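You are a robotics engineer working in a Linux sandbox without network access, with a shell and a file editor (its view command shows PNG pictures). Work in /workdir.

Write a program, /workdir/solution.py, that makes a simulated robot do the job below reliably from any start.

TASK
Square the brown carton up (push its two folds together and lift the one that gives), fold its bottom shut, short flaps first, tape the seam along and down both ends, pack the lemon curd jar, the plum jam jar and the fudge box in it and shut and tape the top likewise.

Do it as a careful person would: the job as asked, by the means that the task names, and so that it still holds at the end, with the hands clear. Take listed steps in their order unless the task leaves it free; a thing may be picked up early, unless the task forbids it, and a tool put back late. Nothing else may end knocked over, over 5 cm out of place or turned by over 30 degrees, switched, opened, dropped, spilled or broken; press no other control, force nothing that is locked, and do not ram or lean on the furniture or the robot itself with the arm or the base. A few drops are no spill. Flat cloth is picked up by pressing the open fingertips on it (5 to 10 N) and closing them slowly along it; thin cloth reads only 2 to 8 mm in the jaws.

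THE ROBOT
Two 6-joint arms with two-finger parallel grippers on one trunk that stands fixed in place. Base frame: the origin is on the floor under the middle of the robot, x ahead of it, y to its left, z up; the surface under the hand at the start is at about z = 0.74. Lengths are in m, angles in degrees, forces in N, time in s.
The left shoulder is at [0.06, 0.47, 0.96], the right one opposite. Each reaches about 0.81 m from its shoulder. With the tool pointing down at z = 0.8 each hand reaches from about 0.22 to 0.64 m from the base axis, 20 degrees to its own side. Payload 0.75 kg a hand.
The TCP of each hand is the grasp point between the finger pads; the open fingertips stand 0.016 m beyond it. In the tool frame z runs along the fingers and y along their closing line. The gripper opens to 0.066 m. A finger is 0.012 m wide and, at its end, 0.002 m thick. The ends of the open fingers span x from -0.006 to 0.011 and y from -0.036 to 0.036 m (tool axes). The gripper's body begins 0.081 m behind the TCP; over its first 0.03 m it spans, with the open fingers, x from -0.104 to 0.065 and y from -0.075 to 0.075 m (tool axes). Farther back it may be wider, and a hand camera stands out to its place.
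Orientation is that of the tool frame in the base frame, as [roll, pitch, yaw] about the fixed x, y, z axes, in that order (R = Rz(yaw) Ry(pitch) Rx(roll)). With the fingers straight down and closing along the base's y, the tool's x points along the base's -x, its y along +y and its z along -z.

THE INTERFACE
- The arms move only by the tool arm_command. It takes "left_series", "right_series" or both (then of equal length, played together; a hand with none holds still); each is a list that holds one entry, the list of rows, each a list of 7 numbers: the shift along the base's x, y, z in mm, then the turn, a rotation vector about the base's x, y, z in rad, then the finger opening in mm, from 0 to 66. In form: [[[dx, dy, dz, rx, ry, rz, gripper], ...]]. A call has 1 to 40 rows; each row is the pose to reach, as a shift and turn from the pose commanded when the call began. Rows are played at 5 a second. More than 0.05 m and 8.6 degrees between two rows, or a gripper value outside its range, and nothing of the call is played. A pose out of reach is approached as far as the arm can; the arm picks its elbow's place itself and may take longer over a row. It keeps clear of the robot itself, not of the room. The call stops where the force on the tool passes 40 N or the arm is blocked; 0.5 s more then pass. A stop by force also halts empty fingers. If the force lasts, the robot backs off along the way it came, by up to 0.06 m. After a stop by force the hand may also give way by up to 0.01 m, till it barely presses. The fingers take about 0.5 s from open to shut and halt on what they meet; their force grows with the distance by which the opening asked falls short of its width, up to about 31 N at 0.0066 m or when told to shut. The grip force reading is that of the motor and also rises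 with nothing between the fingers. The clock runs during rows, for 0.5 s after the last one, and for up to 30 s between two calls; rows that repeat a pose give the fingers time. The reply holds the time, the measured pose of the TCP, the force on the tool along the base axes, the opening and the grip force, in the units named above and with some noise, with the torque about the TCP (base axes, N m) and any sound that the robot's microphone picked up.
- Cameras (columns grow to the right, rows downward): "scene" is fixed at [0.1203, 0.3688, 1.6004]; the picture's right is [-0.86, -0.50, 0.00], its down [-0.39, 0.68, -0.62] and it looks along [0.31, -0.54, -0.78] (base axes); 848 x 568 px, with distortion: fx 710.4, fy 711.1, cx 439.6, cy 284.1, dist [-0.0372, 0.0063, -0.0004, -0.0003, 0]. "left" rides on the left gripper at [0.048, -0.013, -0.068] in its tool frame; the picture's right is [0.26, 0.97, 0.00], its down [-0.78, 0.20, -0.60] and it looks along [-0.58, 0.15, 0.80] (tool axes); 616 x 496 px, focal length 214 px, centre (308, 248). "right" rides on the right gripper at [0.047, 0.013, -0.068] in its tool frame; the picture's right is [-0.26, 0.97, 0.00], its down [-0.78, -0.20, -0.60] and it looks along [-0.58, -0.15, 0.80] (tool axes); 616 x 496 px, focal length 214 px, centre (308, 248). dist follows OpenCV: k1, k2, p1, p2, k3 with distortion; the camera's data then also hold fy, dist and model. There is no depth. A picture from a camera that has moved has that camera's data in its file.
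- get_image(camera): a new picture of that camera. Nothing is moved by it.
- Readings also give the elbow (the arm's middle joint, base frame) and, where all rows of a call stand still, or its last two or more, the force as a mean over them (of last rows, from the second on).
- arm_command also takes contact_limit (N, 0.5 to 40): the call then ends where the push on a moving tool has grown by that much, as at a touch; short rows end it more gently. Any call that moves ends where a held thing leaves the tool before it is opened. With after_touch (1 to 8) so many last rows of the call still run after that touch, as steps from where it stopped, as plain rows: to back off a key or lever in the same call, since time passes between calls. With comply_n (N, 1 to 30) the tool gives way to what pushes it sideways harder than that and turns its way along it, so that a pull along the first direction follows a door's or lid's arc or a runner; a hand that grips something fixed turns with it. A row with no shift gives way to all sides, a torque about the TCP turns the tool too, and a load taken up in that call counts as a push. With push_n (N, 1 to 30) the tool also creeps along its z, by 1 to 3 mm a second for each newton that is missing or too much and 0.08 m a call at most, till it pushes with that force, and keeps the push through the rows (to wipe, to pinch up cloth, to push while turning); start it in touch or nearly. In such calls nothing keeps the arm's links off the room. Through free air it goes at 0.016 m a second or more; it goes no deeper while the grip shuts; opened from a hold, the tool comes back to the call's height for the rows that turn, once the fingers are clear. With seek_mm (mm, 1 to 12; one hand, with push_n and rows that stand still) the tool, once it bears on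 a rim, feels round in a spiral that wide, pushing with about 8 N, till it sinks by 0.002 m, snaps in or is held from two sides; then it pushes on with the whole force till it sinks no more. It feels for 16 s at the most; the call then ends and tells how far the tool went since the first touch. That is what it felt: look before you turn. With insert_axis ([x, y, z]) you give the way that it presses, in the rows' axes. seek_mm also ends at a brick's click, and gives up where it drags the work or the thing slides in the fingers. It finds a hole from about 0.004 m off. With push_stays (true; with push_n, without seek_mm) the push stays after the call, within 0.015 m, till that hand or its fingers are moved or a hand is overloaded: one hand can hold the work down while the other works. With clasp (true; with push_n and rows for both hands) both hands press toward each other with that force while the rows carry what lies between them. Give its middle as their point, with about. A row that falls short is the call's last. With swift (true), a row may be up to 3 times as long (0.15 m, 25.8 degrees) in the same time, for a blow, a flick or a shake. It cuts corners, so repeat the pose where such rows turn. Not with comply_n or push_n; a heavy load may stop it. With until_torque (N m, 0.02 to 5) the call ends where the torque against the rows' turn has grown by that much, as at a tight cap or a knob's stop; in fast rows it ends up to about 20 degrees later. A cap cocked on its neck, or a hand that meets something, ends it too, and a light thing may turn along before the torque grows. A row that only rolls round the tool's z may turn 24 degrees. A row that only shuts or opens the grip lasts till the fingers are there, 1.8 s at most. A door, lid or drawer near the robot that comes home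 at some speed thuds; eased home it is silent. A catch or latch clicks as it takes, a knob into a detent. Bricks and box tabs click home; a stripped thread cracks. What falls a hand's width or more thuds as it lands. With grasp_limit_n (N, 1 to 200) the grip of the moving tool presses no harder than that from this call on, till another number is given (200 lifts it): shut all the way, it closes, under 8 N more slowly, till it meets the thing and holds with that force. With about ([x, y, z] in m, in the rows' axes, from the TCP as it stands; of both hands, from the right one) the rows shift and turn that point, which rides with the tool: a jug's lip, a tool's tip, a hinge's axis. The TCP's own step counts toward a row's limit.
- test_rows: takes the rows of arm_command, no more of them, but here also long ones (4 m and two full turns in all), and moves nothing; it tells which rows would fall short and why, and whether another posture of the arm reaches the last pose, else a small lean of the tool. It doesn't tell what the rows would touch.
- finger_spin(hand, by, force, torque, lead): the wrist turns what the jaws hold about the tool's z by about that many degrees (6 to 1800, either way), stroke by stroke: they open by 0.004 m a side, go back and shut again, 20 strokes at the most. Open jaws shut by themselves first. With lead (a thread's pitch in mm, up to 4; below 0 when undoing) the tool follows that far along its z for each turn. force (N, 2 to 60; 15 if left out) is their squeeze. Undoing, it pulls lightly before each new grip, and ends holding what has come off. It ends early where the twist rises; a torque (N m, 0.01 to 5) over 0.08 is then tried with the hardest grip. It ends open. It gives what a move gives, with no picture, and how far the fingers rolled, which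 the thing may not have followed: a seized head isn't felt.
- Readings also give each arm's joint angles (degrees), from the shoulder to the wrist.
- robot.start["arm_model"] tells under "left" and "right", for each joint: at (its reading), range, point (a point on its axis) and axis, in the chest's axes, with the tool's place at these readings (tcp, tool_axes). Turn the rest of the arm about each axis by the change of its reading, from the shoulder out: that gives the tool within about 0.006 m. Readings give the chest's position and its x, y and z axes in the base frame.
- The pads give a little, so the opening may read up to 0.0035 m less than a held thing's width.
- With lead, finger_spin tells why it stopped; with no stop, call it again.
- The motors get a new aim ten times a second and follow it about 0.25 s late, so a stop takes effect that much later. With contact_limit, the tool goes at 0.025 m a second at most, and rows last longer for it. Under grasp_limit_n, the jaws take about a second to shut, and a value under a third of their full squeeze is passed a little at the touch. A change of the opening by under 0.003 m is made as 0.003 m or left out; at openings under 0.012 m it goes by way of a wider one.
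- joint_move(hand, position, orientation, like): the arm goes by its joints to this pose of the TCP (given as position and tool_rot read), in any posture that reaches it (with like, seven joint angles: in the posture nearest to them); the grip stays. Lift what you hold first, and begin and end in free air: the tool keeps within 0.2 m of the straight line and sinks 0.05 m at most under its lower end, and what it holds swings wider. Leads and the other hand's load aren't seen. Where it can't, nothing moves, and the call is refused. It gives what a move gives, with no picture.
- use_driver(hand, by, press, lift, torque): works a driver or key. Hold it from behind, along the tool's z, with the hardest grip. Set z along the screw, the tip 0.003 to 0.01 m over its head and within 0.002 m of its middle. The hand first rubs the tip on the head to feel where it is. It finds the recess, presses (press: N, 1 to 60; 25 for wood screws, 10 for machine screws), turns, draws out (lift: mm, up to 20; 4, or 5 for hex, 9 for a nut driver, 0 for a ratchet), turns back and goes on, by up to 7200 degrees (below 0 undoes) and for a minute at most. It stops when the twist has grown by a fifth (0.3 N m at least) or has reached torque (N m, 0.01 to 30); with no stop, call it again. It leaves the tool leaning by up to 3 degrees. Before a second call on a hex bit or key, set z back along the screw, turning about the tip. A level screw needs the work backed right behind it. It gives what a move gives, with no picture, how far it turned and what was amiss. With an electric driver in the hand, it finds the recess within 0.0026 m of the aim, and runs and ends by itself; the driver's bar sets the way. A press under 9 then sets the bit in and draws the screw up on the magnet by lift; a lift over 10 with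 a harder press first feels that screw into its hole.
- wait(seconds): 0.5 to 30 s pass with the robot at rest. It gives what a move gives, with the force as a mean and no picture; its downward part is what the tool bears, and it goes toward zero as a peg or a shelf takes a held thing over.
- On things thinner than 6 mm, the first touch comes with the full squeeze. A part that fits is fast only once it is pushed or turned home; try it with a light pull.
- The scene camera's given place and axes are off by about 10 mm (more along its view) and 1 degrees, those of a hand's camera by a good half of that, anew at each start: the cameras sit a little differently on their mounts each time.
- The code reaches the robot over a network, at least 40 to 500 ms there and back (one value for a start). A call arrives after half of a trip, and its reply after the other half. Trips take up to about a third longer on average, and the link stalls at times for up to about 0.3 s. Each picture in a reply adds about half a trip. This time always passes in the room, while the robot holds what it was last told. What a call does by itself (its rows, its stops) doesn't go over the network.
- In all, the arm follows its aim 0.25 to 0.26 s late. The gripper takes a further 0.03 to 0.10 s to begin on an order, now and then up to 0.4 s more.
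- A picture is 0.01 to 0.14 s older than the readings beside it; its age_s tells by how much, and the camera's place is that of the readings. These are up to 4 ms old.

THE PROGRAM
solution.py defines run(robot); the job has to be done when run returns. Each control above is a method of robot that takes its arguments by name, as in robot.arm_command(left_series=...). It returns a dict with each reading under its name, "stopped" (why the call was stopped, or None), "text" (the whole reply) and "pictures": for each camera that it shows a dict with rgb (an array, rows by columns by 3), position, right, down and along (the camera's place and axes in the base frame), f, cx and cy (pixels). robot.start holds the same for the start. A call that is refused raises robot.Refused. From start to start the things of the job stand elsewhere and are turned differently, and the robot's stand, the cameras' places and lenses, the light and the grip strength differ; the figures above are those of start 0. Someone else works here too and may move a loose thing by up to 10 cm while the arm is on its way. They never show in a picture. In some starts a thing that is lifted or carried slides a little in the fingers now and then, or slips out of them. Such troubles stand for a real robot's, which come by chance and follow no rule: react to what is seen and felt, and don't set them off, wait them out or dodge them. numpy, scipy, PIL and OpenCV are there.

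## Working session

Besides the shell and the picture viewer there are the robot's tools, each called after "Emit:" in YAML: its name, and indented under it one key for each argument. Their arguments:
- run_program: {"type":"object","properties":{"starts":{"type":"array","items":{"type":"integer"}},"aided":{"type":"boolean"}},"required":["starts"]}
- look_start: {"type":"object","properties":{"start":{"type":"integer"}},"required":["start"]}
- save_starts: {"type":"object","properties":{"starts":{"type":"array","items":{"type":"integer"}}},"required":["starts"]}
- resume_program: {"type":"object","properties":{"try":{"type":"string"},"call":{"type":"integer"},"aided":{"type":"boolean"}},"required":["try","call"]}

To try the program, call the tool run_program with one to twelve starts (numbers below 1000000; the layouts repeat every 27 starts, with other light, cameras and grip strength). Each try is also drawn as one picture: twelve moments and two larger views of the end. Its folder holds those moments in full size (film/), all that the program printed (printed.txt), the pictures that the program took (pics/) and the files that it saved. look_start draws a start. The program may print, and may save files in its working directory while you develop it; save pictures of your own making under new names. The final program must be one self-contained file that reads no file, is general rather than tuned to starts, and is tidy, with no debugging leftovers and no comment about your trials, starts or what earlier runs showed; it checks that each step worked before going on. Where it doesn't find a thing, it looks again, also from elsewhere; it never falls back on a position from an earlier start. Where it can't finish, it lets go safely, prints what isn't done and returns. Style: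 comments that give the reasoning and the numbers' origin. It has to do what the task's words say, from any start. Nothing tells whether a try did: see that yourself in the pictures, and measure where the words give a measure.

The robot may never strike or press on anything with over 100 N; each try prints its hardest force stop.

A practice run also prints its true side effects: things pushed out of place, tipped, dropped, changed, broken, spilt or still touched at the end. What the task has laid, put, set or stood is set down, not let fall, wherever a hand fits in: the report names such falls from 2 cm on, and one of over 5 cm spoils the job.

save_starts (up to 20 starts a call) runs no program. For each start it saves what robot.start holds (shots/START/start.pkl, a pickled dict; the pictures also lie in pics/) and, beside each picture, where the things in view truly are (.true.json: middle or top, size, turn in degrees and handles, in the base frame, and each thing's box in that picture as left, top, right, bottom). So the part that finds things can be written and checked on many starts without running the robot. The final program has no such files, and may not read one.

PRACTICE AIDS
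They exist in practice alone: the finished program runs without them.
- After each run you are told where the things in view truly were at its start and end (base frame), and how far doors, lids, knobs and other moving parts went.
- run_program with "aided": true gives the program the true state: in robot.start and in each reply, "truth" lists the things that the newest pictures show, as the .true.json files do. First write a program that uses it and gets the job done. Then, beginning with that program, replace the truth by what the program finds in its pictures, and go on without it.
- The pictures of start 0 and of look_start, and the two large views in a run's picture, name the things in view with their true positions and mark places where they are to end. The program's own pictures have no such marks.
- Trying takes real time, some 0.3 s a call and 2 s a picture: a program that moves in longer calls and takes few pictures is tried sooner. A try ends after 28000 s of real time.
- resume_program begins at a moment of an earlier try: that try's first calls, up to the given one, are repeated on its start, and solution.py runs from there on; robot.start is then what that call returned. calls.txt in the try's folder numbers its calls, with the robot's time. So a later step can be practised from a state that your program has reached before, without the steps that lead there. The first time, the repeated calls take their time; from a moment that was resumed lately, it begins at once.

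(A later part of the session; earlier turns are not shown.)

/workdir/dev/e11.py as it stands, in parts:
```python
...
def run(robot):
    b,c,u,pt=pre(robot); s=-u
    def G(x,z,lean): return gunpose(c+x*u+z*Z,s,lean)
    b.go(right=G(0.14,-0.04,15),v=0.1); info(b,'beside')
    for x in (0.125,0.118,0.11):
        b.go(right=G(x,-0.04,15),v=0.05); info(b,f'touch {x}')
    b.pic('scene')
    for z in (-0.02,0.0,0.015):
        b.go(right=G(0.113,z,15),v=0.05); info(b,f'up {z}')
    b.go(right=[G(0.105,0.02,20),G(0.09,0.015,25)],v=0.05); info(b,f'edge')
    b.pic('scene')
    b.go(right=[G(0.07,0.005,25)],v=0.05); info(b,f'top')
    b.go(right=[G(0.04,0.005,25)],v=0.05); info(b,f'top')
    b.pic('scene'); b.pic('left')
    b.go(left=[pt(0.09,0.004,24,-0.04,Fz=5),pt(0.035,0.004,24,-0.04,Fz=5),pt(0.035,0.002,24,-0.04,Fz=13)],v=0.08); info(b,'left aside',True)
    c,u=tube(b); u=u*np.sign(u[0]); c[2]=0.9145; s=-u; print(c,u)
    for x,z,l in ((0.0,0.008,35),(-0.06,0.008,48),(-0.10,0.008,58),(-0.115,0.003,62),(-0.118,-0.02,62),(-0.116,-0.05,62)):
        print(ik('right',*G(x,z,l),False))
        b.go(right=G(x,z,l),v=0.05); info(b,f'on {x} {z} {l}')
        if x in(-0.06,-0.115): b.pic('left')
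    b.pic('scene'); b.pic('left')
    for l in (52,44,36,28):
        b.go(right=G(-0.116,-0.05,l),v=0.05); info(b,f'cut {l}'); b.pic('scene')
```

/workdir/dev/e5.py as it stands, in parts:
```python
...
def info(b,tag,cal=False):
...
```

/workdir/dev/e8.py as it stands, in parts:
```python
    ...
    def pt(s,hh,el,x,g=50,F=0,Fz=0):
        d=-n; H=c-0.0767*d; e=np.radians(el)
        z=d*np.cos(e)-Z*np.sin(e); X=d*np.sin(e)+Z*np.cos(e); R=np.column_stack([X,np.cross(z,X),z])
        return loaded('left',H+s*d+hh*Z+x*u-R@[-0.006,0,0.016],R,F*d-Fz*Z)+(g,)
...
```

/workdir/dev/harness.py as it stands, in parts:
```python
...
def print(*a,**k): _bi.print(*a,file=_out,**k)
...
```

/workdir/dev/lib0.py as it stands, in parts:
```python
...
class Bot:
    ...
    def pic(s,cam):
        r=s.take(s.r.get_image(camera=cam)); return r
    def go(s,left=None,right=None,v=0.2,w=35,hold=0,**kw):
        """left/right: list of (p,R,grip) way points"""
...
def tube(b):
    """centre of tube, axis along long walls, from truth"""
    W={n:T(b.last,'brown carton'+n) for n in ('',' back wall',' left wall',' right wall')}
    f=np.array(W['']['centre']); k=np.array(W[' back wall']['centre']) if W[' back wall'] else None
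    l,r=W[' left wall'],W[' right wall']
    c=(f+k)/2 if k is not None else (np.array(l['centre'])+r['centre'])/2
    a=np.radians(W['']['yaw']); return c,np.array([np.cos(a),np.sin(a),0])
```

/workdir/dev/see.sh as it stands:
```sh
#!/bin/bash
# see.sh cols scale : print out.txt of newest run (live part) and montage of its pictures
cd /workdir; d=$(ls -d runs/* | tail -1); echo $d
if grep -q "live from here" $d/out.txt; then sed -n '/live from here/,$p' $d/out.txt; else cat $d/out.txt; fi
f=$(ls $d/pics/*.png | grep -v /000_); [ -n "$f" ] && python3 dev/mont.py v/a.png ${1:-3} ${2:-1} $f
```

```bash
cd /workdir; cat dev/harness.py; cat dev/zoom.py dev/mont.py; ls runs | tail -5; ls runs/041* ; ls runs/041*/pics; cat shots/11/pics/000_scene.true.json | head -120
```

```text
# ---------------- practice harness (not part of the final program) ----------------
import pickle as _pk, builtins as _bi, traceback as _tb, os as _os
_out=open('out.txt','w',buffering=1)
def print(*a,**k): _bi.print(*a,file=_out,**k)
def _pack(r):
    r=dict(r)
    if 'pictures' in r: r['pictures']={c:dict(p,rgb=cv2.imencode('.png',p['rgb'],[cv2.IMWRITE_PNG_COMPRESSION,1])[1]) for c,p in r['pictures'].items()}
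    return r
def _unpack(r):
    r=dict(r)
    if 'pictures' in r: r['pictures']={c:dict(p,rgb=cv2.imdecode(p['rgb'],1)) for c,p in r['pictures'].items()}
    return r
def _load(d):
    L=[]
    with open(d+'/rec.pkl','rb') as f:
        while True:
            try: L.append(_pk.load(f))
            except EOFError: return L
def _same(a,b):
    if isinstance(a,dict): return a.keys()==b.keys() and all(_same(a[k],b[k]) for k in a)
    if isinstance(a,(str,bool)) or a is None: return a==b
    return np.shape(a)==np.shape(b) and np.allclose(a,b,atol=0.05)
class _Rec:
    def __init__(s,robot,resume):
        s.r=robot; s.Refused=robot.Refused; s.f=open('rec.pkl','wb'); s.n=0; s.old=[]
        s.start=robot.start
        if resume:
            s.old=_load('/workdir/runs/'+resume[0])[:resume[1]+1]; s.start=_unpack(s.old[0][2])
        _pk.dump(('start',{},_pack(s.start)),s.f)
    def __getattr__(s,name):
        def call(**kw):
            s.n+=1
            if s.n<len(s.old):
                nm,k,r=s.old[s.n]
                if nm!=name: raise RuntimeError(f'replay differs at call {s.n}: {nm} / {name}')
                if not _same(k,kw): print(f'!! replay args differ at call {s.n}')
                _pk.dump((nm,k,r),s.f); s.f.flush()
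                if s.n==len(s.old)-1: print('======== live from here')
                return _unpack(r)
            try: r=getattr(s.r,name)(**kw)
            except s.Refused as e:
                s.n-=1; print('REFUSED',name,e); raise
            _pk.dump((name,kw,_pack(r)),s.f); s.f.flush()
            return r
        return call
_run=run
def run(robot):
    global REC
    REC=_Rec(robot,RESUME)
    try: _run(REC)
    except Exception: print(_tb.format_exc()); _bi.print(_tb.format_exc()[-600:])
import cv2,numpy as np,sys,glob
sys.path.insert(0,'/workdir/dev')
from mont import mont
# zoom.py cam x0 y0 x1 y1 cols scale flip
d=sorted(glob.glob('/workdir/runs/*'))[-1]; cam=sys.argv[1]; x0,y0,x1,y1,cols=map(int,sys.argv[2:7]); sc=float(sys.argv[7]); fl=len(sys.argv)>8
f=lambda im:np.clip((im/255.)**0.8*290,0,255).astype(np.uint8)
F=[n for n in sorted(glob.glob(d+f'/pics/*_{cam}.png')) if '/000_' not in n]
L=[f(cv2.imread(n)[y0:y1,x0:x1]) for n in F]
if fl: L=[i[::-1,::-1].copy() for i in L]
mont(L,'/workdir/v/a.png',cols,sc,labels=[n[-13:] for n in F])
import sys,cv2,numpy as np
def mont(files,out,cols=3,scale=1.0,crop=None,labels=None):
    ims=[]
    for i,f in enumerate(files):
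        im=cv2.imread(f) if isinstance(f,str) else f
        if crop: im=im[crop[1]:crop[3],crop[0]:crop[2]]
        im=cv2.resize(im,None,fx=scale,fy=scale,interpolation=cv2.INTER_AREA if scale<1 else cv2.INTER_CUBIC)
        t=labels[i] if labels else (f[-24:] if isinstance(f,str) else str(i))
        cv2.putText(im,t,(4,16),0,0.5,(0,255,255),1)
        ims.append(im)
    h=max(i.shape[0] for i in ims);w=max(i.shape[1] for i in ims)
    rows=(len(ims)+cols-1)//cols
    o=np.zeros((rows*h,cols*w,3),np.uint8)
    for i,im in enumerate(ims):
        o[i//cols*h:i//cols*h+im.shape[0],i%cols*w:i%cols*w+im.shape[1]]=im
    cv2.imwrite(out,o)
if __name__=='__main__':
    out=sys.argv[1];cols=int(sys.argv[2]);sc=float(sys.argv[3])
    mont(sys.argv[4:],out,cols,sc)
037_start11
038_start11
039_start11
040_start11
041_start11
calls.txt
film
film.png
log.pkl
out.txt
pics
printed.txt
rec.pkl
solution.py
146_left.json
146_left.png
151_left.json
151_left.png
154_left.json
154_left.png
157_scene.json
157_scene.png
158_left.json
158_left.png
160_scene.json
160_scene.png
162_scene.json
162_scene.png
164_scene.json
164_scene.png
166_scene.json
166_scene.png
{"time_s": 0.0, "things": [{"name": "brown carton", "centre": [0.494, -0.057, 0.742], "size": [0.21, 0.096, 0.004], "yaw": -88.0, "tilt": 0, "foot_top_z": [0.74, 0.743]}, {"name": "lemon curd jar", "centre": [0.336, 0.157, 0.772], "size": [0.053, 0.053, 0.064], "yaw": 67.0, "tilt": 0, "foot_top_z": [0.74, 0.804], "box": [321, 265, 353, 310]}, {"name": "brown carton inside", "top": [0.452, -0.058, 0.818], "size": [0.198, 0.138], "yaw": -88.0}, {"name": "plum jam jar", "centre": [0.69, 0.217, 0.772], "size": [0.053, 0.053, 0.064], "yaw": 40.0, "tilt": 0, "foot_top_z": [0.74, 0.804], "box": [503, 231, 532, 272]}, {"name": "fudge box", "centre":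 [0.558, 0.223, 0.757], "size": [0.09, 0.05, 0.035], "yaw": 90.0, "tilt": 0, "foot_top_z": [0.74, 0.775], "box": [434, 243, 468, 284]}, {"name": "brown carton left bottom flap", "centre": [0.411, -0.029, 0.748], "handles": [[0.382, -0.054, 0.749]], "moves": "turns", "axis": [0.03, -1.0, 0.03], "pivot": [0.449, -0.028, 0.748], "now": 0.0, "shut_open": [90.0, 0.0], "box": [364, 329, 424, 389]}, {"name": "brown carton front bottom flap", "centre": [0.408, -0.06, 0.742], "handles": [[0.377, -0.027, 0.742]], "moves": "turns", "axis": [-0.03, 1.0, 0.0], "pivot": [0.446, -0.058, 0.742], "now": 0.0, "shut_open": [90.0, 0.0], "box": [362, 337, 422, 421]}, {"name": "brown carton back bottom flap", "centre": [0.413, -0.209, 0.751], "handles": [[0.384, -0.244, 0.751]], "moves": "turns", "axis": [0.03, -1.0, 0.0], "pivot": [0.451, -0.208, 0.751], "now": 0.0, "shut_open": [90.0, 0.0], "box": [375, 384, 452, 494]}, {"name": "brown carton left wall", "centre": [0.493, -0.027, 0.748], "moves": "turns", "axis": [-1.0, -0.03, 0.0], "pivot": [0.496, -0.102, 0.749], "now": 2.0, "shut_open": [90.0, 0.0], "box": [406, 322, 480, 382]}, {"name": "brown carton right bottom flap", "centre": [0.418, -0.239, 0.744], "handles": [[0.387, -0.216, 0.744]], "moves": "turns", "axis": [-0.03, 1.0, -0.03], "pivot": [0.456, -0.238, 0.744], "now": -0.0, "shut_open": [90.0, 0.0], "box": [400, 484, 453, 495]}, {"name": "brown carton back wall", "centre": [0.499, -0.207, 0.751], "moves": "turns", "axis": [-1.0, -0.03, 0.0], "pivot": [0.503, -0.311, 0.749], "now": 178.0, "shut_open": [90.0, 0.0], "box": [422, 374, 523, 486]}, {"name": "brown carton left top flap", "centre": [0.576, -0.024, 0.748], "handles": [[0.606, -0.023, 0.748]], "moves": "turns", "axis": [-0.03, 1.0, -0.03], "pivot": [0.538, -0.025, 0.748],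 "now": 0.0, "shut_open": [90.0, 0.0], "box": [458, 317, 525, 374]}, {"name": "brown carton right wall", "centre": [0.5, -0.237, 0.744], "moves": "turns", "axis": [-1.0, -0.03, 0.0], "pivot": [0.498, -0.162, 0.743], "now": 2.0, "shut_open": [90.0, 0.0], "box": [456, 475, 520, 487]}, {"name": "brown carton front top flap", "centre": [0.581, -0.054, 0.742], "handles": [[0.61, -0.053, 0.742]], "moves": "turns", "axis": [0.03, -1.0, 0.0], "pivot": [0.543, -0.055, 0.742], "now": 0.0, "shut_open": [90.0, 0.0], "box": [482, 318, 526, 375]}, {"name": "brown carton back top flap", "centre": [0.586, -0.204, 0.751], "handles": [[0.615, -0.203, 0.751]], "moves": "turns", "axis": [-0.03, 1.0, 0.0], "pivot": [0.547, -0.205, 0.751], "now": 0.0, "shut_open": [90.0, 0.0], "box": [483, 369, 574, 472]}]}
```

View /workdir/start0/pics/000_scene.png

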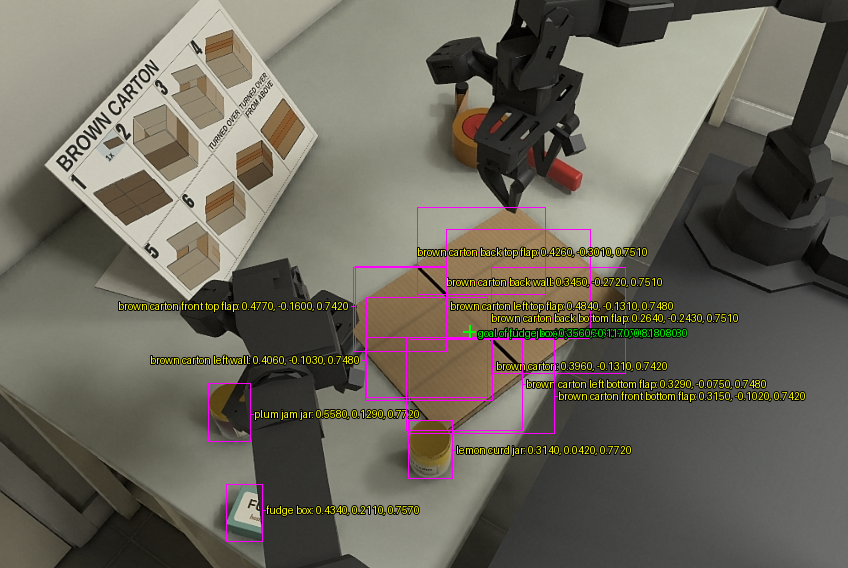

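```bash
cd /workdir; sed -n '/live from here/,$p' runs/041*/out.txt; cat runs/041*/printed.txt | tail -30; for d in runs/*; do echo $d $(ls $d/pics | grep -c png) ; done | tail -25; ls v
```

```text
======== live from here
[110] left aside t=175.3 e=[5. 3. 1.] er=[-0. -0.  2.] F=[5. 4. 4.] M=[0.04, -0.22, 0.16] w=22.4 Lz=0.9182 LF=[ 1. -2. 17.] roller est [ 439. -108.  921.] true [ 452. -108.  925.] slip [-2.  0.  4.] CAL [ 0.0509 -0.0162  0.0357] [ -2.3873 -38.5694  -4.8265] C[0.375, -0.172, 0.864] yaw0.0 tilt90 bbf=91 lbf=98 fbf=91 rbf=97 lw=89 rw=89 ftf=3 
[ 0.375  -0.0945  0.9145] [1. 0. 0.]
[ 55.2107 -15.4568   0.     115.6119  22.559   22.0638 -62.8506]
[111] on 0.0 0.008 35 t=177.9 e=[12. -2. -2.] er=[-1. -1.  1.] F=[6. 5. 1.] M=[-0.26, -0.18, -0.06] w=22.2 Lz=0.918 LF=[-1.  0. 20.] roller est [390. -99. 922.] true [ 392. -102.  925.] slip [ 0. -1.  1.] C[0.375, -0.172, 0.864] yaw0.0 tilt90 bbf=91 lbf=98 fbf=91 rbf=100 lw=89 rw=89 ftf=3  heard: rip
[ 81.1918 -22.385    0.     130.0872 -68.9501  21.7761  27.2183]
[112] on -0.06 0.008 48 t=181.1 e=[12. -1. -5.] er=[-2. -0. -0.] F=[ 4.  7. -1.] M=[-0.09, -0.16, -0.24] w=22.0 Lz=0.9179 LF=[-3. -1. 20.] roller est [ 327. -101.  918.] true [ 329. -103.  926.] slip [ 2. -1.  0.] C[0.375, -0.171, 0.864] yaw0.0 tilt90 bbf=91 lbf=98 fbf=91 lw=89 rbf=101 rw=89 ftf=3  heard: rip
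[101.268  -18.5197   0.     135.5821 -91.2601  42.6723  51.0947]
[114] on -0.1 0.008 58 t=183.4 e=[4. 0. 2.] er=[0. 2. 1.] F=[ 1.  0. -1.] M=[-0.02, 0.5, 0.11] w=21.8 Lz=0.9179 LF=[ 0.  0. 15.] roller est [273. -92. 919.] true [ 265. -104.  923.] slip [ 3. -4. -2.] C[0.375, -0.171, 0.864] yaw0.0 tilt90 bbf=91 lbf=99 fbf=91 rbf=101 lw=89 rw=89 ftf=2 
[108.1013 -14.3863   0.     137.0882 -95.1487  50.7797  56.8182]
[115] on -0.115 0.003 62 t=184.7 e=[ 4. -0.  2.] er=[-0.  2.  0.] F=[ 0.  1. -0.] M=[-0.02, 0.48, 0.14] w=21.8 Lz=0.9179 LF=[ 1. -0. 20.] roller est [259. -94. 914.] true [ 249. -103.  919.] slip [ 4. -4. -3.] C[0.375, -0.171, 0.864] yaw0.0 tilt90 bbf=91 lbf=99 fbf=91 rbf=101 lw=89 rw=89 ftf=2  heard: snap
[108.7907 -11.0818   0.     139.2809 -99.052   52.0185  63.7109]
[117] on -0.118 -0.02 62 t=186.0 e=[ 4. -1.  3.] er=[-0.  2.  0.] F=[-1.  1. -1.] M=[0.05, 0.32, -0.08] w=21.8 Lz=0.9179 LF=[ 0. -0. 19.] roller est [257. -94. 892.] true [ 247. -103.  898.] slip [ 4. -4. -2.] C[0.375, -0.171, 0.864] yaw0.0 tilt90 bbf=91 lbf=99 fbf=91 rbf=101 lw=89 rw=89 ftf=2 
[ 108.3317   -6.3455    0.      141.9542 -104.96     53.2285   72.924 ]
[118] on -0.116 -0.05 62 t=187.4 e=[ 2. -0.  2.] er=[-0.  2.  1.] F=[ 0.  0. -1.] M=[-0.1, 0.49, 0.08] w=21.8 Lz=0.9179 LF=[ 0. -0. 16.] roller est [256. -93. 861.] true [245. -99. 865.] slip [ 3. -3. -3.] C[0.375, -0.171, 0.864] yaw0.0 tilt90 bbf=91 lbf=99 fbf=91 rbf=101 lw=89 rw=89 ftf=2 
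[121] cut 52 t=189.1 e=[  2.  -3. -11.] er=[-1.  1.  0.] F=[-1.  1. -9.] M=[0.15, 0.16, -0.12] w=21.8 Lz=0.9179 LF=[ 1. -0. 16.] roller est [ 257. -101.  850.] true [ 249. -110.  856.] slip [ 2. -4. -2.] C[0.375, -0.171, 0.864] yaw0.0 tilt90 bbf=91 lbf=99 fbf=91 rbf=101 lw=89 rw=89 ftf=2 
[123] cut 44 t=190.7 e=[  2.  -3. -12.] er=[-2.  2.  0.] F=[-2.  3. -6.] M=[0.06, 0.29, -0.21] w=21.8 Lz=0.9179 LF=[ 0.  0. 20.] roller est [ 255. -102.  850.] true [ 249. -116.  855.] slip [ 2. -5. -2.] C[0.375, -0.171, 0.864] yaw0.0 tilt90 bbf=91 lbf=99 fbf=91 rbf=101 lw=89 rw=89 ftf=2 
[125] cut 36 t=192.1 e=[ -3.  -1. -11.] er=[-1.  2.  1.] F=[-1.  1. -6.] M=[-0.03, 0.28, -0.13] w=21.8 Lz=0.9179 LF=[ 1. -0. 15.] roller est [250. -99. 850.] true [ 243. -117.  854.] slip [ 2. -6. -3.] C[0.375, -0.171, 0.864] yaw0.0 tilt90 bbf=91 lbf=99 fbf=91 rbf=101 lw=89 rw=89 ftf=2 
[127] cut 28 t=193.5 e=[-5. -1. -4.] er=[-0.  3.  1.] F=[-5. -6. -5.] M=[0.2, 0.31, -0.06] w=21.8 Lz=0.9179 LF=[ 1.  0. 20.] roller est [245. -96. 857.] true [ 236. -117.  859.] slip [ 3. -6. -3.] C[0.375, -0.171, 0.864] yaw0.0 tilt90 bbf=91 lbf=99 fbf=91 rbf=101 lw=89 rw=89 ftf=2 
runs/017_start11 2
runs/018_start11 5
runs/019_start11 5
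runs/020_start11 5
runs/021_start11 3
runs/022_start11 3
runs/023_start11 4
runs/024_start11 0
runs/025_start11 8
runs/026_start11 3
runs/027_start11 4
runs/028_start11 4
runs/029_start11 7
runs/030_start11 2
runs/031_start11 5
runs/032_start11 5
runs/033_start11 3
runs/034_start11 8
runs/035_start11 1
runs/036_start11 1
runs/037_start11 6
runs/038_start11 1
runs/039_start11 5
runs/040_start11 5
runs/041_start11 9
a.png
b.png
leaf.pngls: cannot access 'runs/024_start11/pics': No such file or directory
```

```bash
cd /workdir; python3 dev/mont.py v/a.png 2 1.3 runs/041*/pics/1{46,51,54,58}_left.png
```

```text
(no output)
```

View /workdir/v/a.png

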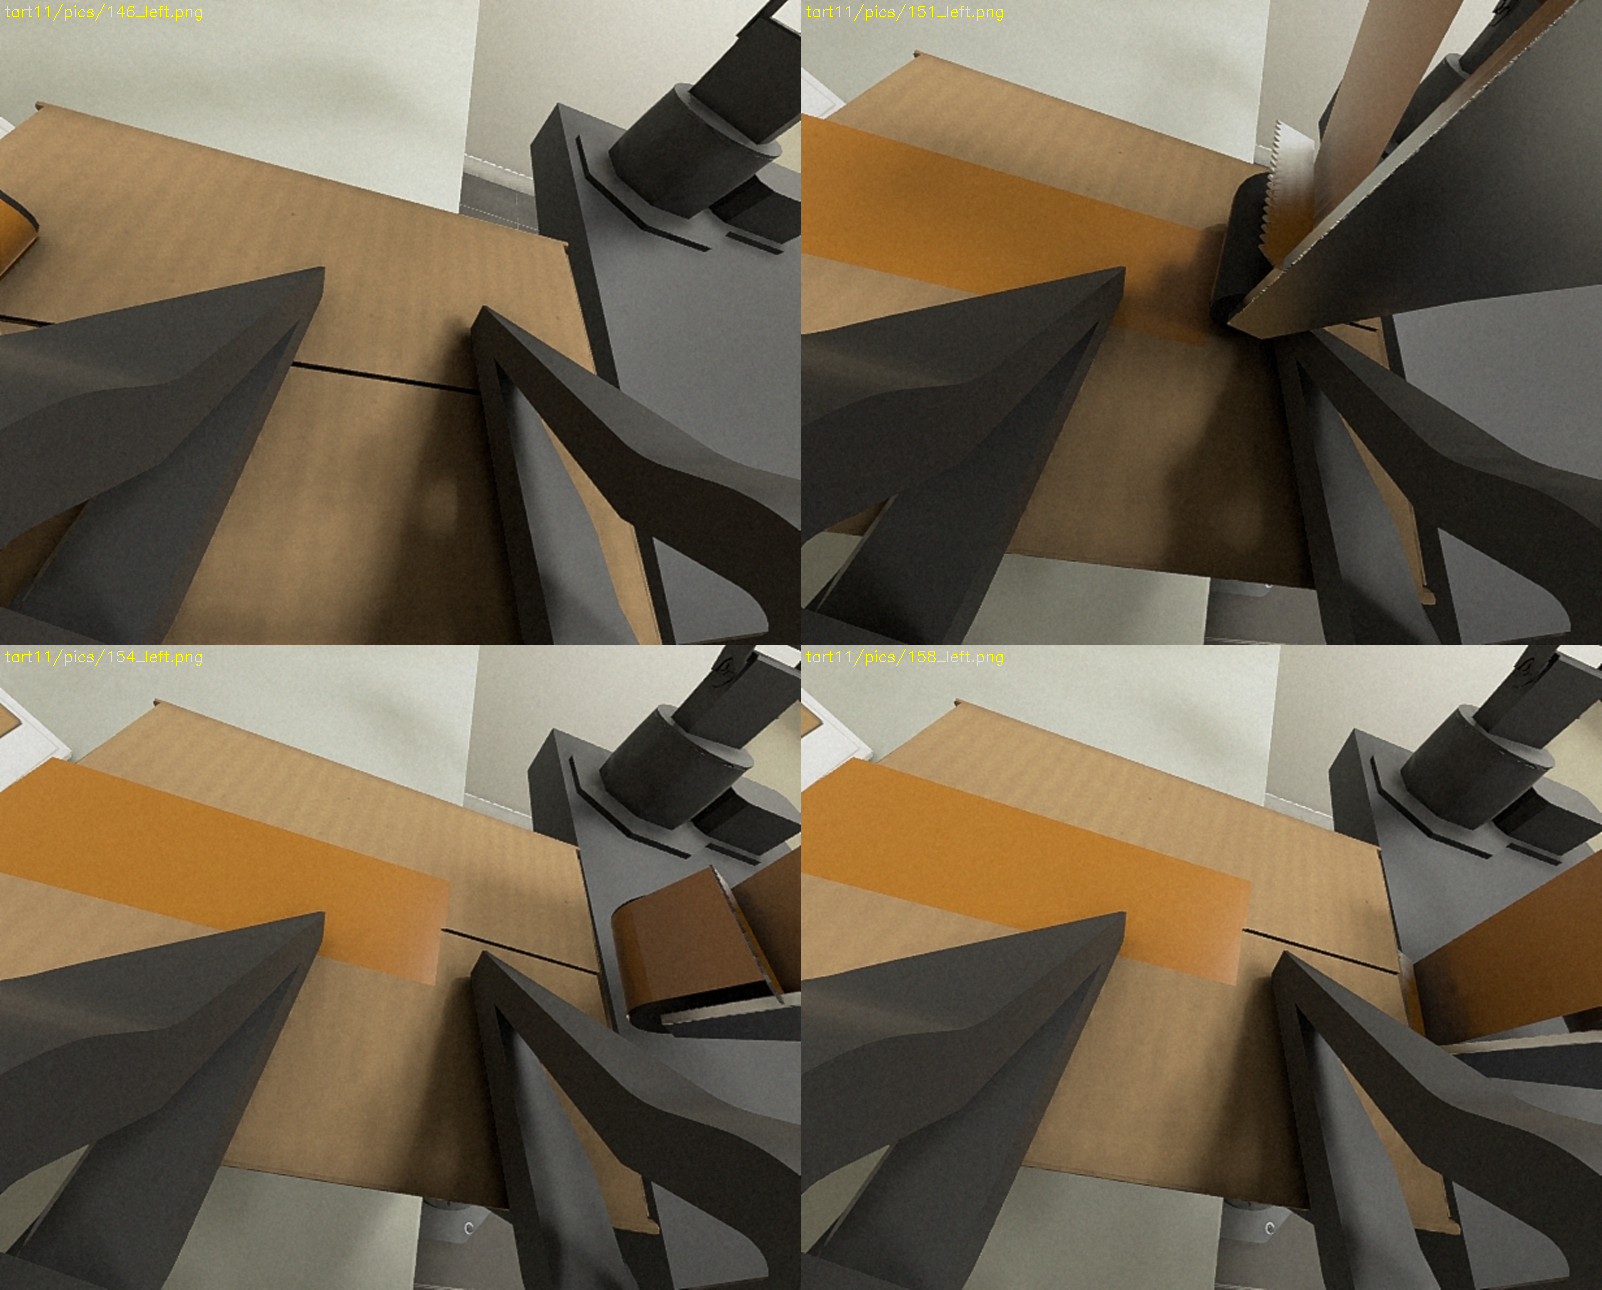

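```bash
cd /workdir; python3 - <<'E'
import json,glob
for n in range(27):
    for cam in ('right','scene'):
        t=json.load(open(f'shots/{n}/pics/000_{cam}.true.json'))
        for x in t['things']:
            if 'gun' in x['name'] and 'box' in x:
                b=x['box']; print(n,cam,x['centre'],x['yaw'],x['size'],b,(b[2]-b[0])*(b[3]-b[1]))
E
ls runs/0{08,09,10,11,12,13,14,15,16}*/pics
```

```text
1 right [0.464, -0.499, 0.769] 31.0 [0.307, 0.125, 0.058] [68, 210, 227, 301] 14469
1 scene [0.464, -0.499, 0.769] 31.0 [0.307, 0.125, 0.058] [351, 116, 473, 174] 7076
2 right [0.479, -0.612, 0.769] -5.0 [0.307, 0.125, 0.058] [92, 148, 212, 271] 14760
2 scene [0.479, -0.612, 0.769] -5.0 [0.307, 0.125, 0.058] [557, 130, 691, 254] 16616
3 right [0.468, -0.609, 0.769] -2.0 [0.307, 0.125, 0.058] [66, 123, 210, 265] 20448
3 scene [0.468, -0.609, 0.769] -2.0 [0.307, 0.125, 0.058] [490, 499, 727, 586] 20619
4 right [0.422, -0.47, 0.769] 20.0 [0.307, 0.125, 0.058] [18, 174, 192, 283] 18966
4 scene [0.422, -0.47, 0.769] 20.0 [0.307, 0.125, 0.058] [521, 486, 703, 586] 18200
5 right [0.46, -0.53, 0.769] 28.0 [0.307, 0.125, 0.058] [97, 130, 248, 267] 20687
5 scene [0.46, -0.53, 0.769] 28.0 [0.307, 0.125, 0.058] [467, 516, 665, 586] 13860
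13 right [0.478, -0.551, 0.769] 15.0 [0.307, 0.125, 0.058] [20, 123, 210, 306] 34770
13 scene [0.478, -0.551, 0.769] 15.0 [0.307, 0.125, 0.058] [458, 178, 597, 216] 5282
17 right [0.453, -0.507, 0.769] 19.0 [0.307, 0.125, 0.058] [12, 194, 184, 324] 22360
17 scene [0.453, -0.507, 0.769] 19.0 [0.307, 0.125, 0.058] [489, 160, 645, 229] 10764
24 right [0.46, -0.494, 0.769] 10.0 [0.307, 0.125, 0.058] [49, 145, 214, 273] 21120
24 scene [0.46, -0.494, 0.769] 10.0 [0.307, 0.125, 0.058] [349, 98, 409, 154] 3360
25 right [0.437, -0.631, 0.769] 30.0 [0.307, 0.125, 0.058] [23, 175, 206, 299] 22692
25 scene [0.437, -0.631, 0.769] 30.0 [0.307, 0.125, 0.058] [534, 413, 611, 557] 11088
26 right [0.44, -0.506, 0.769] 10.0 [0.307, 0.125, 0.058] [0, 134, 178, 284] 26700
26 scene [0.44, -0.506, 0.769] 10.0 [0.307, 0.125, 0.058] [532, 504, 706, 586] 14268
runs/008_start1/pics:
000_left.json
000_left.png
000_right.json
000_right.png
000_scene.json
000_scene.png
003_scene.json
003_scene.png
010_right.json
010_right.png
011_left.json
011_left.png
019_right.json
019_right.png
020_left.json
020_left.png
026_scene.json
026_scene.png
029_scene.json
029_scene.png
032_scene.json
032_scene.png
037_scene.json
037_scene.png

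runs/009_start1/pics:
000_left.json
000_left.png
000_right.json
000_right.png
000_scene.json
000_scene.png
003_scene.json
003_scene.png
029_scene.json
029_scene.png
034_scene.json
034_scene.png

runs/010_start11/pics:
000_left.json
000_left.png
000_right.json
000_right.png
000_scene.json
000_scene.png
004_scene.json
004_scene.png
030_scene.json
030_scene.png
040_scene.json
040_scene.png

runs/011_start24/pics:
000_left.json
000_left.png
000_right.json
000_right.png
000_scene.json
000_scene.png
003_right.json
003_right.png
005_right.json
005_right.png
007_right.json
007_right.png
008_scene.json
008_scene.png

runs/012_start24/pics:
000_left.json
000_left.png
000_right.json
000_right.png
000_scene.json
000_scene.png

runs/013_start24/pics:
000_left.json
000_left.png
000_right.json
000_right.png
000_scene.json
000_scene.png
008_right.json
008_right.png
013_scene.json
013_scene.png
017_left.json
017_left.png
018_right.json
018_right.png
024_left.json
024_left.png
030_left.json
030_left.png
033_left.json
033_left.png
035_left.json
035_left.png

runs/014_start24/pics:
000_left.json
000_left.png
000_right.json
000_right.png
000_scene.json
000_scene.png
008_right.json
008_right.png
014_left.json
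014_left.png
015_right.json
015_right.png
022_left.json
022_left.png
028_left.json
028_left.png
031_left.json
031_left.png
033_left.json
033_left.png

runs/015_start24/pics:
021_left.json
021_left.png
024_left.json
024_left.png
028_left.json
028_left.png
032_left.json
032_left.png
035_left.json
035_left.png
039_left.json
039_left.png
043_left.json
043_left.png
047_left.json
047_left.png

runs/016_start24/pics:
023_left.json
023_left.png
026_left.json
026_left.png
030_left.json
030_left.png
034_left.json
034_left.png
038_left.json
038_left.png
041_left.json
041_left.png
045_left.json
045_left.png
049_left.json
049_left.png
053_left.json
053_left.png
056_left.json
056_left.png
```

```bash
cd /workdir; python3 dev/mont.py v/a.png 3 1.0 runs/011*/pics/00{3,5,7}_right.png runs/014*/pics/0{14,22,28}_left.png runs/016*/pics/0{23,34,49}_left.png
```

```text
(no output)
```

View /workdir/v/a.png

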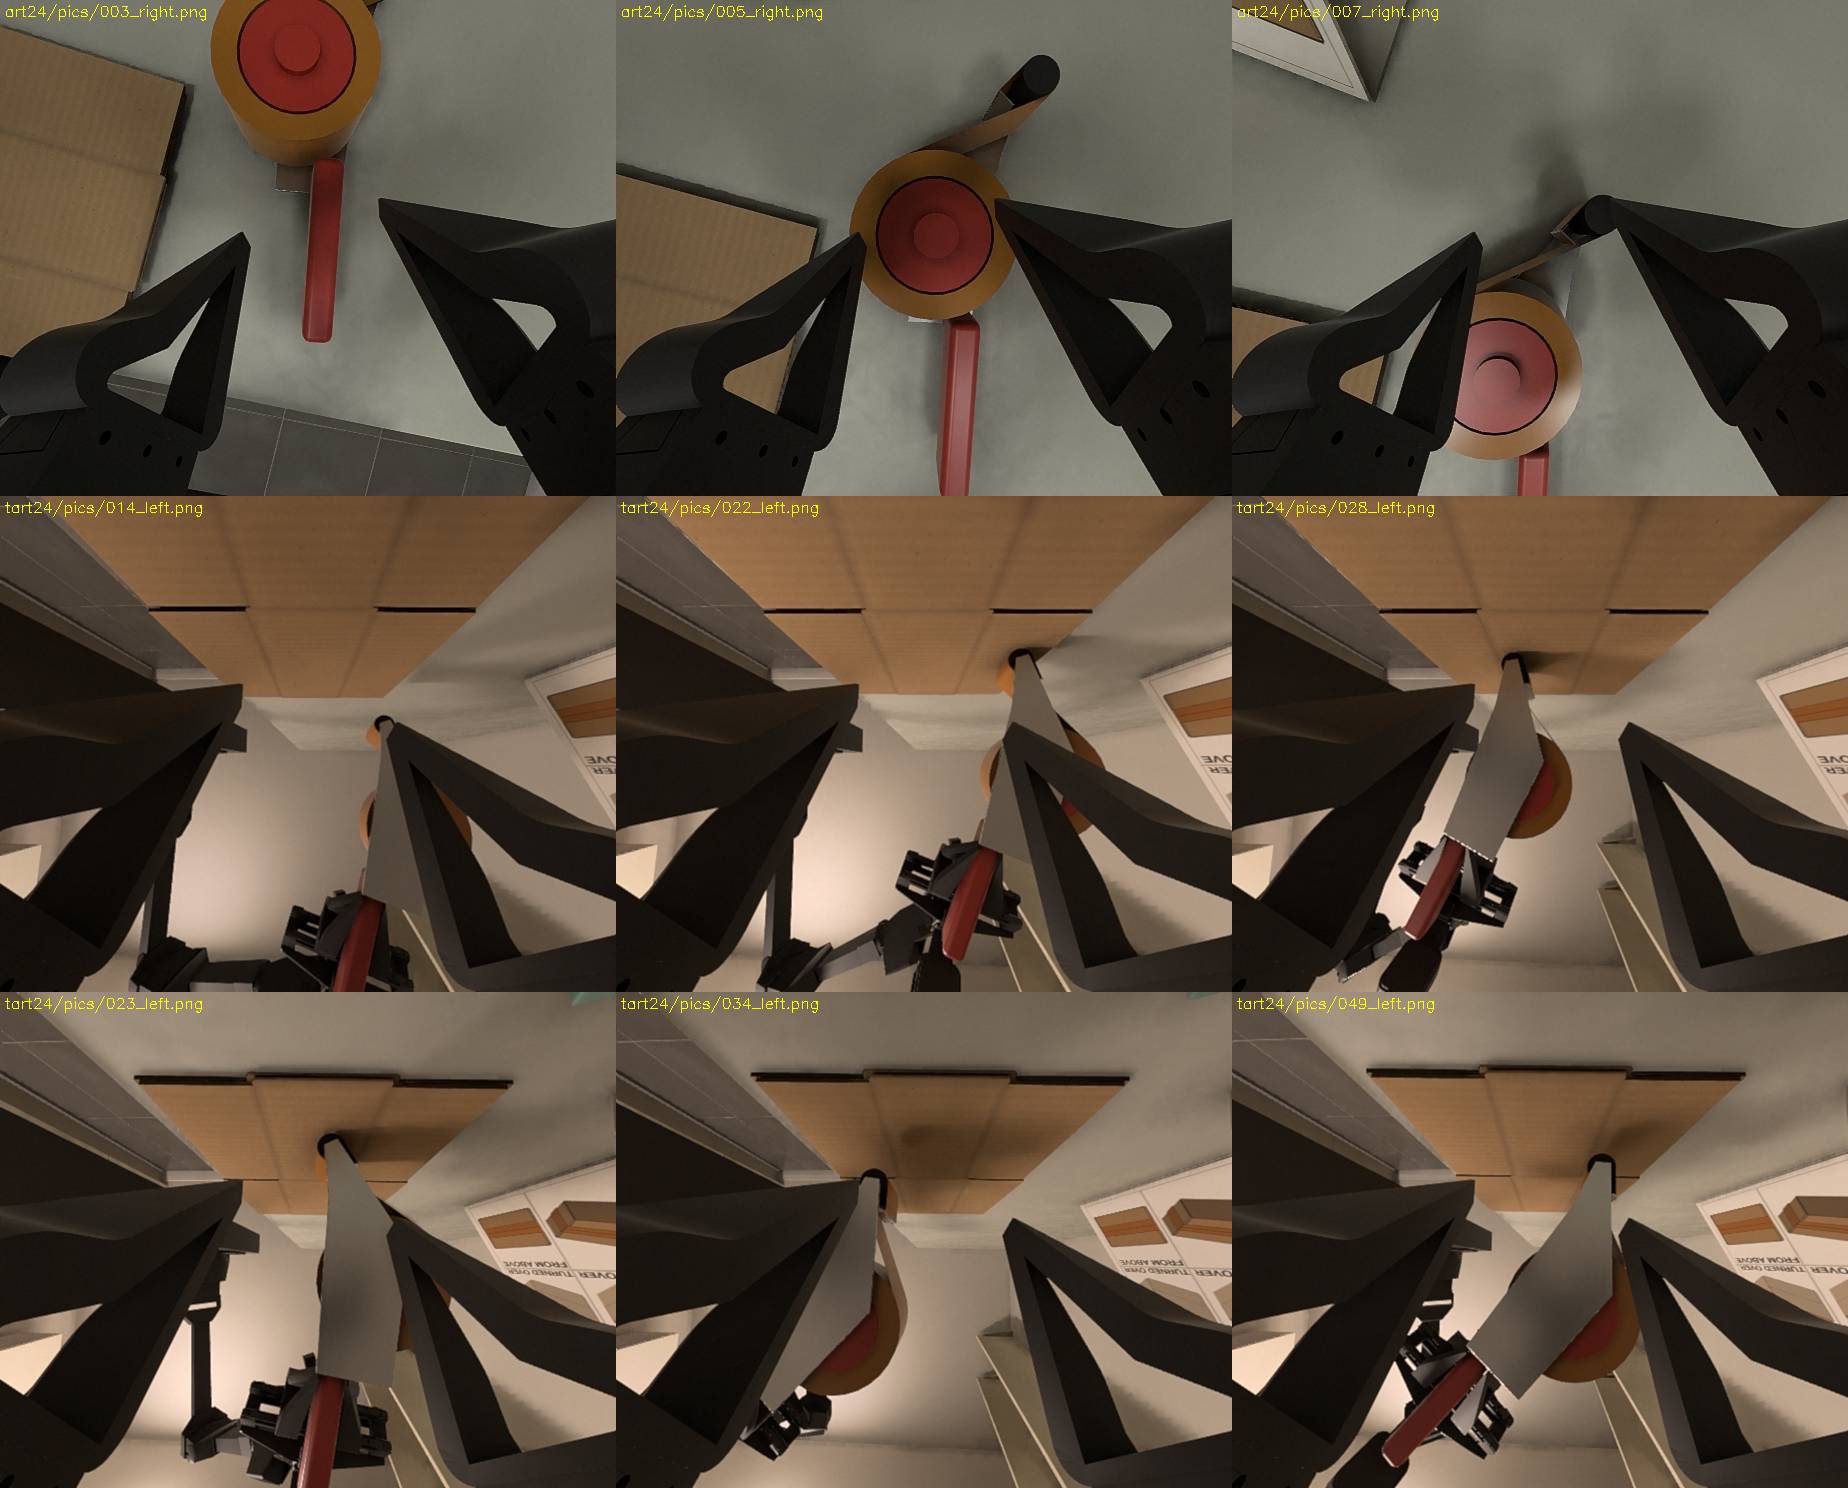

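```bash
cd /workdir; python3 - <<'E'
s=open('dev/e11.py').read()
i=s.index("    b.go(left=[pt(0.09,0.004")
s=s[:i]+'''    b.go(left=[pt(0.09,0.02,24,-0.04),pt(0.02,0.02,24,-0.04),pt(0.02,0.002,24,-0.04,Fz=10)],v=0.08); info(b,'left aside',True)
    c,u=tube(b); u=u*np.sign(u[0]); c[2]=0.9145; s=-u; print(c,u)
    for x,z,l in ((0.0,0.0,35),(-0.06,0.0,48),(-0.09,0.0,56),(-0.108,-0.003,60),(-0.108,-0.02,62),(-0.105,-0.05,62)):
        b.go(right=G(x,z,l),v=0.05); info(b,f'on {x} {z} {l}')
        if x<-0.08: b.pic('left')
    b.pic('scene')
    for x in (-0.125,-0.135,-0.145,-0.16):
        b.go(right=G(x,-0.05,62),v=0.05); info(b,f'off {x}')
    b.pic('scene'); b.pic('right')
'''
open('dev/e11.py','w').write(s)
E
bash dev/mk.sh "dev/lib0.py dev/e3.py dev/e6.py dev/e7.py dev/e8.py dev/e5.py dev/e11.py" 040_start11 109; grep -n "RESUME=" runs/041*/solution.py; head -5 runs/041*/calls.txt
```

```text
438:RESUME=('040_start11',109)
1 3.3 s arm_command
2 5.1 s arm_command
3 5.1 s get_image
4 6.2 s arm_command
5 7.2 s arm_command
```

Emit:
resume_program:
  try: "040_start11"
  call: 109
  aided: true

```text
start 11: the program ran to its end; ended at 192 s after 18 calls; force stops 0; side effects: gift carton back bottom is still touched; gift gun is still touched; picture: runs/042_start11/film.png
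truly, at the start (base frame, m): brown carton middle [0.494, -0.057, 0.742], turned -88.0 degrees; lemon curd jar middle [0.336, 0.157, 0.772], turned 67.0 degrees; brown carton inside top [0.452, -0.058, 0.818], turned -88.0 degrees; plum jam jar middle [0.69, 0.217, 0.772], turned 40.0 degrees; fudge box middle [0.558, 0.223, 0.757], turned 90.0 degrees; brown carton left bottom flap middle [0.411, -0.029, 0.748], turned to 0.0 degrees (shut 90.0, open 0.0); brown carton front bottom flap middle [0.408, -0.06, 0.742], turned to 0.0 degrees (shut 90.0, open 0.0); brown carton back bottom flap middle [0.413, -0.209, 0.751], turned to 0.0 degrees (shut 90.0, open 0.0); brown carton left wall middle [0.493, -0.027, 0.748], turned to 2.0 degrees (shut 90.0, open 0.0); brown carton right bottom flap middle [0.418, -0.239, 0.744], turned to -0.0 degrees (shut 90.0, open 0.0); brown carton back wall middle [0.499, -0.207, 0.751], turned to 178.0 degrees (shut 90.0, open 0.0); brown carton left top flap middle [0.576, -0.024, 0.748], turned to 0.0 degrees (shut 90.0, open 0.0); brown carton right wall middle [0.5, -0.237, 0.744], turned to 2.0 degrees (shut 90.0, open 0.0); brown carton front top flap middle [0.581, -0.054, 0.742], turned to 0.0 degrees (shut 90.0, open 0.0); brown carton back top flap middle [0.586, -0.204, 0.751], turned to 0.0 degrees (shut 90.0, open 0.0)
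truly, at the end (base frame, m): brown carton middle [0.388, -0.189, 0.864], turned 5.0 degrees; lemon curd jar middle [0.336, 0.157, 0.772], turned 67.0 degrees; brown carton inside top [0.381, -0.113, 0.906], turned 5.0 degrees; plum jam jar middle [0.69, 0.217, 0.772], turned 40.0 degrees; fudge box middle [0.558, 0.223, 0.757], turned 90.0 degrees; brown carton back bottom flap middle [0.379, -0.074, 0.912], turned to 90.6 degrees (shut 90.0, open 0.0); brown carton back wall middle [0.376, -0.036, 0.864], turned to 90.6 degrees (shut 90.0, open 0.0); brown carton left bottom flap middle [0.313, -0.118, 0.904], turned to 95.7 degrees (shut 90.0, open 0.0); red tape gun middle [0.122, -0.141, 0.979], turned 2.0 degrees; brown carton front bottom flap middle [0.384, -0.151, 0.912], turned to 90.6 degrees (shut 90.0, open 0.0); brown carton right bottom flap middle [0.45, -0.106, 0.904], turned to 95.7 degrees (shut 90.0, open 0.0); brown carton left wall middle [0.275, -0.121, 0.864], turned to 89.4 degrees (shut 90.0, open 0.0); brown carton back top flap middle [0.376, -0.036, 0.778], turned to 1.0 degrees (shut 90.0, open 0.0); brown carton right wall middle [0.488, -0.103, 0.864], turned to 89.4 degrees (shut 90.0, open 0.0); brown carton left top flap middle [0.275, -0.121, 0.781], turned to -0.0 degrees (shut 90.0, open 0.0); brown carton right top flap middle [0.488, -0.104, 0.782], turned to -0.0 degrees (shut 90.0, open 0.0)
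truly, parts that move: brown carton left bottom flap turns from 90 (shut) to 0 (open) degrees: 0 at the start, 0 to 97.6 on the way, 95.7 at the end; brown carton front bottom flap turns from 90 (shut) to 0 (open) degrees: 0 at the start, 0 to 90.8 on the way, 90.6 at the end; brown carton back bottom flap turns from 90 (shut) to 0 (open) degrees: 0 at the start, 0 to 90.6 on the way, 90.6 at the end; brown carton left wall turns from 90 (shut) to 0 (open) degrees: 2 at the start, 2 to 89.4 on the way, 89.4 at the end; brown carton right bottom flap turns from 90 (shut) to 0 (open) degrees: -0 at the start, -0 to 95.8 on the way, 95.7 at the end; brown carton back wall turns from 90 (shut) to 0 (open) degrees: 178 at the start, 90.6 to 178 on the way, 90.6 at the end; brown carton left top flap turns from 90 (shut) to 0 (open) degrees: 0 at the start, 0 to 0 on the way, -0 at the end; brown carton right wall turns from 90 (shut) to 0 (open) degrees: 2 at the start, 2 to 89.4 on the way, 89.4 at the end
```

```bash
cd /workdir; bash dev/see.sh 3 0.9
```

```text
runs/042_start11
======== live from here
[110] left aside t=176.4 e=[6. 2. 0.] er=[-0. -0.  2.] F=[6. 3. 3.] M=[-0.02, -0.28, 0.11] w=22.7 Lz=0.9193 LF=[-1.  1. 13.] roller est [ 441. -109.  920.] true [ 458. -106.  925.] slip [-1.  1.  6.] CAL [ 0.0506 -0.0172  0.0354] [ -0.8722 -39.5555  -5.9471] C[0.387, -0.191, 0.864] yaw5.0 tilt90 bbf=91 lbf=97 fbf=91 rbf=96 lw=89 rw=89 ftf=2 
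[ 0.3815 -0.114   0.9145] [0.9962 0.0872 0.    ]
[111] on 0.0 0.0 35 t=178.8 e=[7. 1. 6.] er=[-1. -2.  2.] F=[5. 4. 6.] M=[0.07, -0.44, 0.16] w=22.7 Lz=0.9192 LF=[-1.  2. 14.] roller est [ 395. -112.  924.] true [ 396. -110.  925.] slip [1. 0. 0.] C[0.387, -0.191, 0.864] yaw5.0 tilt90 bbf=91 lbf=97 fbf=91 rbf=96 lw=89 rw=89 ftf=2  heard: rip, rip
[112] on -0.06 0.0 48 t=181.6 e=[6. 1. 3.] er=[-1. -1.  2.] F=[2. 5. 2.] M=[-0.08, -0.28, -0.07] w=22.7 Lz=0.9192 LF=[-1.  1. 14.] roller est [ 329. -117.  919.] true [ 333. -113.  926.] slip [1. 1. 1.] C[0.387, -0.191, 0.864] yaw5.0 tilt90 bbf=91 lbf=97 fbf=91 rbf=96 lw=89 rw=89 ftf=2  heard: rip, rip
[113] on -0.09 0.0 56 t=183.3 e=[4. 2. 3.] er=[-1. -0.  2.] F=[1. 5. 0.] M=[0.0, -0.04, 0.15] w=22.2 Lz=0.9193 LF=[-1.  2. 14.] roller est [ 296. -118.  918.] true [ 296. -113.  925.] slip [ 2.  1. -1.] C[0.387, -0.191, 0.864] yaw5.0 tilt90 bbf=91 lbf=97 fbf=91 rbf=96 lw=89 rw=89 ftf=2  heard: rip
[115] on -0.108 -0.003 60 t=184.9 e=[1. 2. 6.] er=[-0.  0.  2.] F=[-1.  2.  3.] M=[-0.05, 0.13, 0.11] w=22.0 Lz=0.9192 LF=[-1.  0. 13.] roller est [ 274. -117.  917.] true [ 266. -114.  920.] slip [ 2.  0. -3.] C[0.387, -0.191, 0.864] yaw5.0 tilt90 bbf=91 lbf=97 fbf=91 rbf=96 lw=89 rw=89  heard: rip
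[117] on -0.108 -0.02 62 t=186.4 e=[-4.  3.  9.] er=[-0. -0.  3.] F=[-3.  1.  5.] M=[-0.28, 0.02, -0.01] w=21.8 Lz=0.9192 LF=[-1.  1. 12.] roller est [ 270. -113.  904.] true [ 261. -114.  905.] slip [ 2. -1. -4.] C[0.387, -0.189, 0.864] yaw5.0 tilt90 bbf=91 lbf=97 fbf=91 rbf=96 lw=89 rw=89 
[119] on -0.105 -0.05 62 t=187.9 e=[ 1. -0.  3.] er=[-0.  2.  1.] F=[-1.  0.  0.] M=[-0.12, 0.6, 0.06] w=21.8 Lz=0.9193 LF=[-2.  1. 12.] roller est [ 272. -121.  860.] true [ 259. -126.  861.] slip [ 1. -2. -4.] C[0.388, -0.189, 0.864] yaw5.0 tilt90 bbf=91 lbf=96 fbf=91 rbf=96 lw=89 rw=89 
[122] off -0.125 t=189.2 e=[ 4. -2.  1.] er=[-0.  2.  1.] F=[ 2. -2. -3.] M=[-0.03, 0.42, 0.2] w=21.8 Lz=0.9193 LF=[-0.  0. 14.] roller est [ 256. -125.  859.] true [ 244. -130.  860.] slip [ 1. -2. -4.] C[0.388, -0.189, 0.864] yaw5.0 tilt90 bbf=91 lbf=96 fbf=91 rbf=96 lw=89 rw=89 
[123] off -0.135 t=190.0 e=[ 5. -4. -1.] er=[-0.  2.  1.] F=[ 2. -4. -4.] M=[-0.04, 0.4, 0.19] w=21.8 Lz=0.9193 LF=[-1.  1. 13.] roller est [ 247. -129.  858.] true [ 233. -134.  858.] slip [ 2. -2. -5.] C[0.388, -0.189, 0.864] yaw5.0 tilt90 bbf=91 lbf=96 fbf=91 rbf=96 lw=89 rw=89 
[124] off -0.145 t=190.8 e=[ 5. -5. -2.] er=[-1.  2.  1.] F=[ 3. -5. -4.] M=[-0.05, 0.38, 0.18] w=21.8 Lz=0.9193 LF=[ 0.  0. 13.] roller est [ 238. -131.  857.] true [ 225. -136.  858.] slip [ 2. -2. -4.] C[0.388, -0.189, 0.864] yaw5.0 tilt90 bbf=91 lbf=96 fbf=91 rbf=96 lw=89 rw=89 
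[125] off -0.16 t=191.9 e=[ 6. -4. -2.] er=[-1.  2.  1.] F=[ 4. -4. -4.] M=[0.0, 0.4, 0.21] w=21.8 Lz=0.9193 LF=[-0.  1. 13.] roller est [ 224. -132.  857.] true [ 211. -138.  858.] slip [ 2. -3. -4.] C[0.388, -0.189, 0.864] yaw5.0 tilt90 bbf=91 lbf=96 fbf=91 rbf=96 lw=89 rw=89 
```

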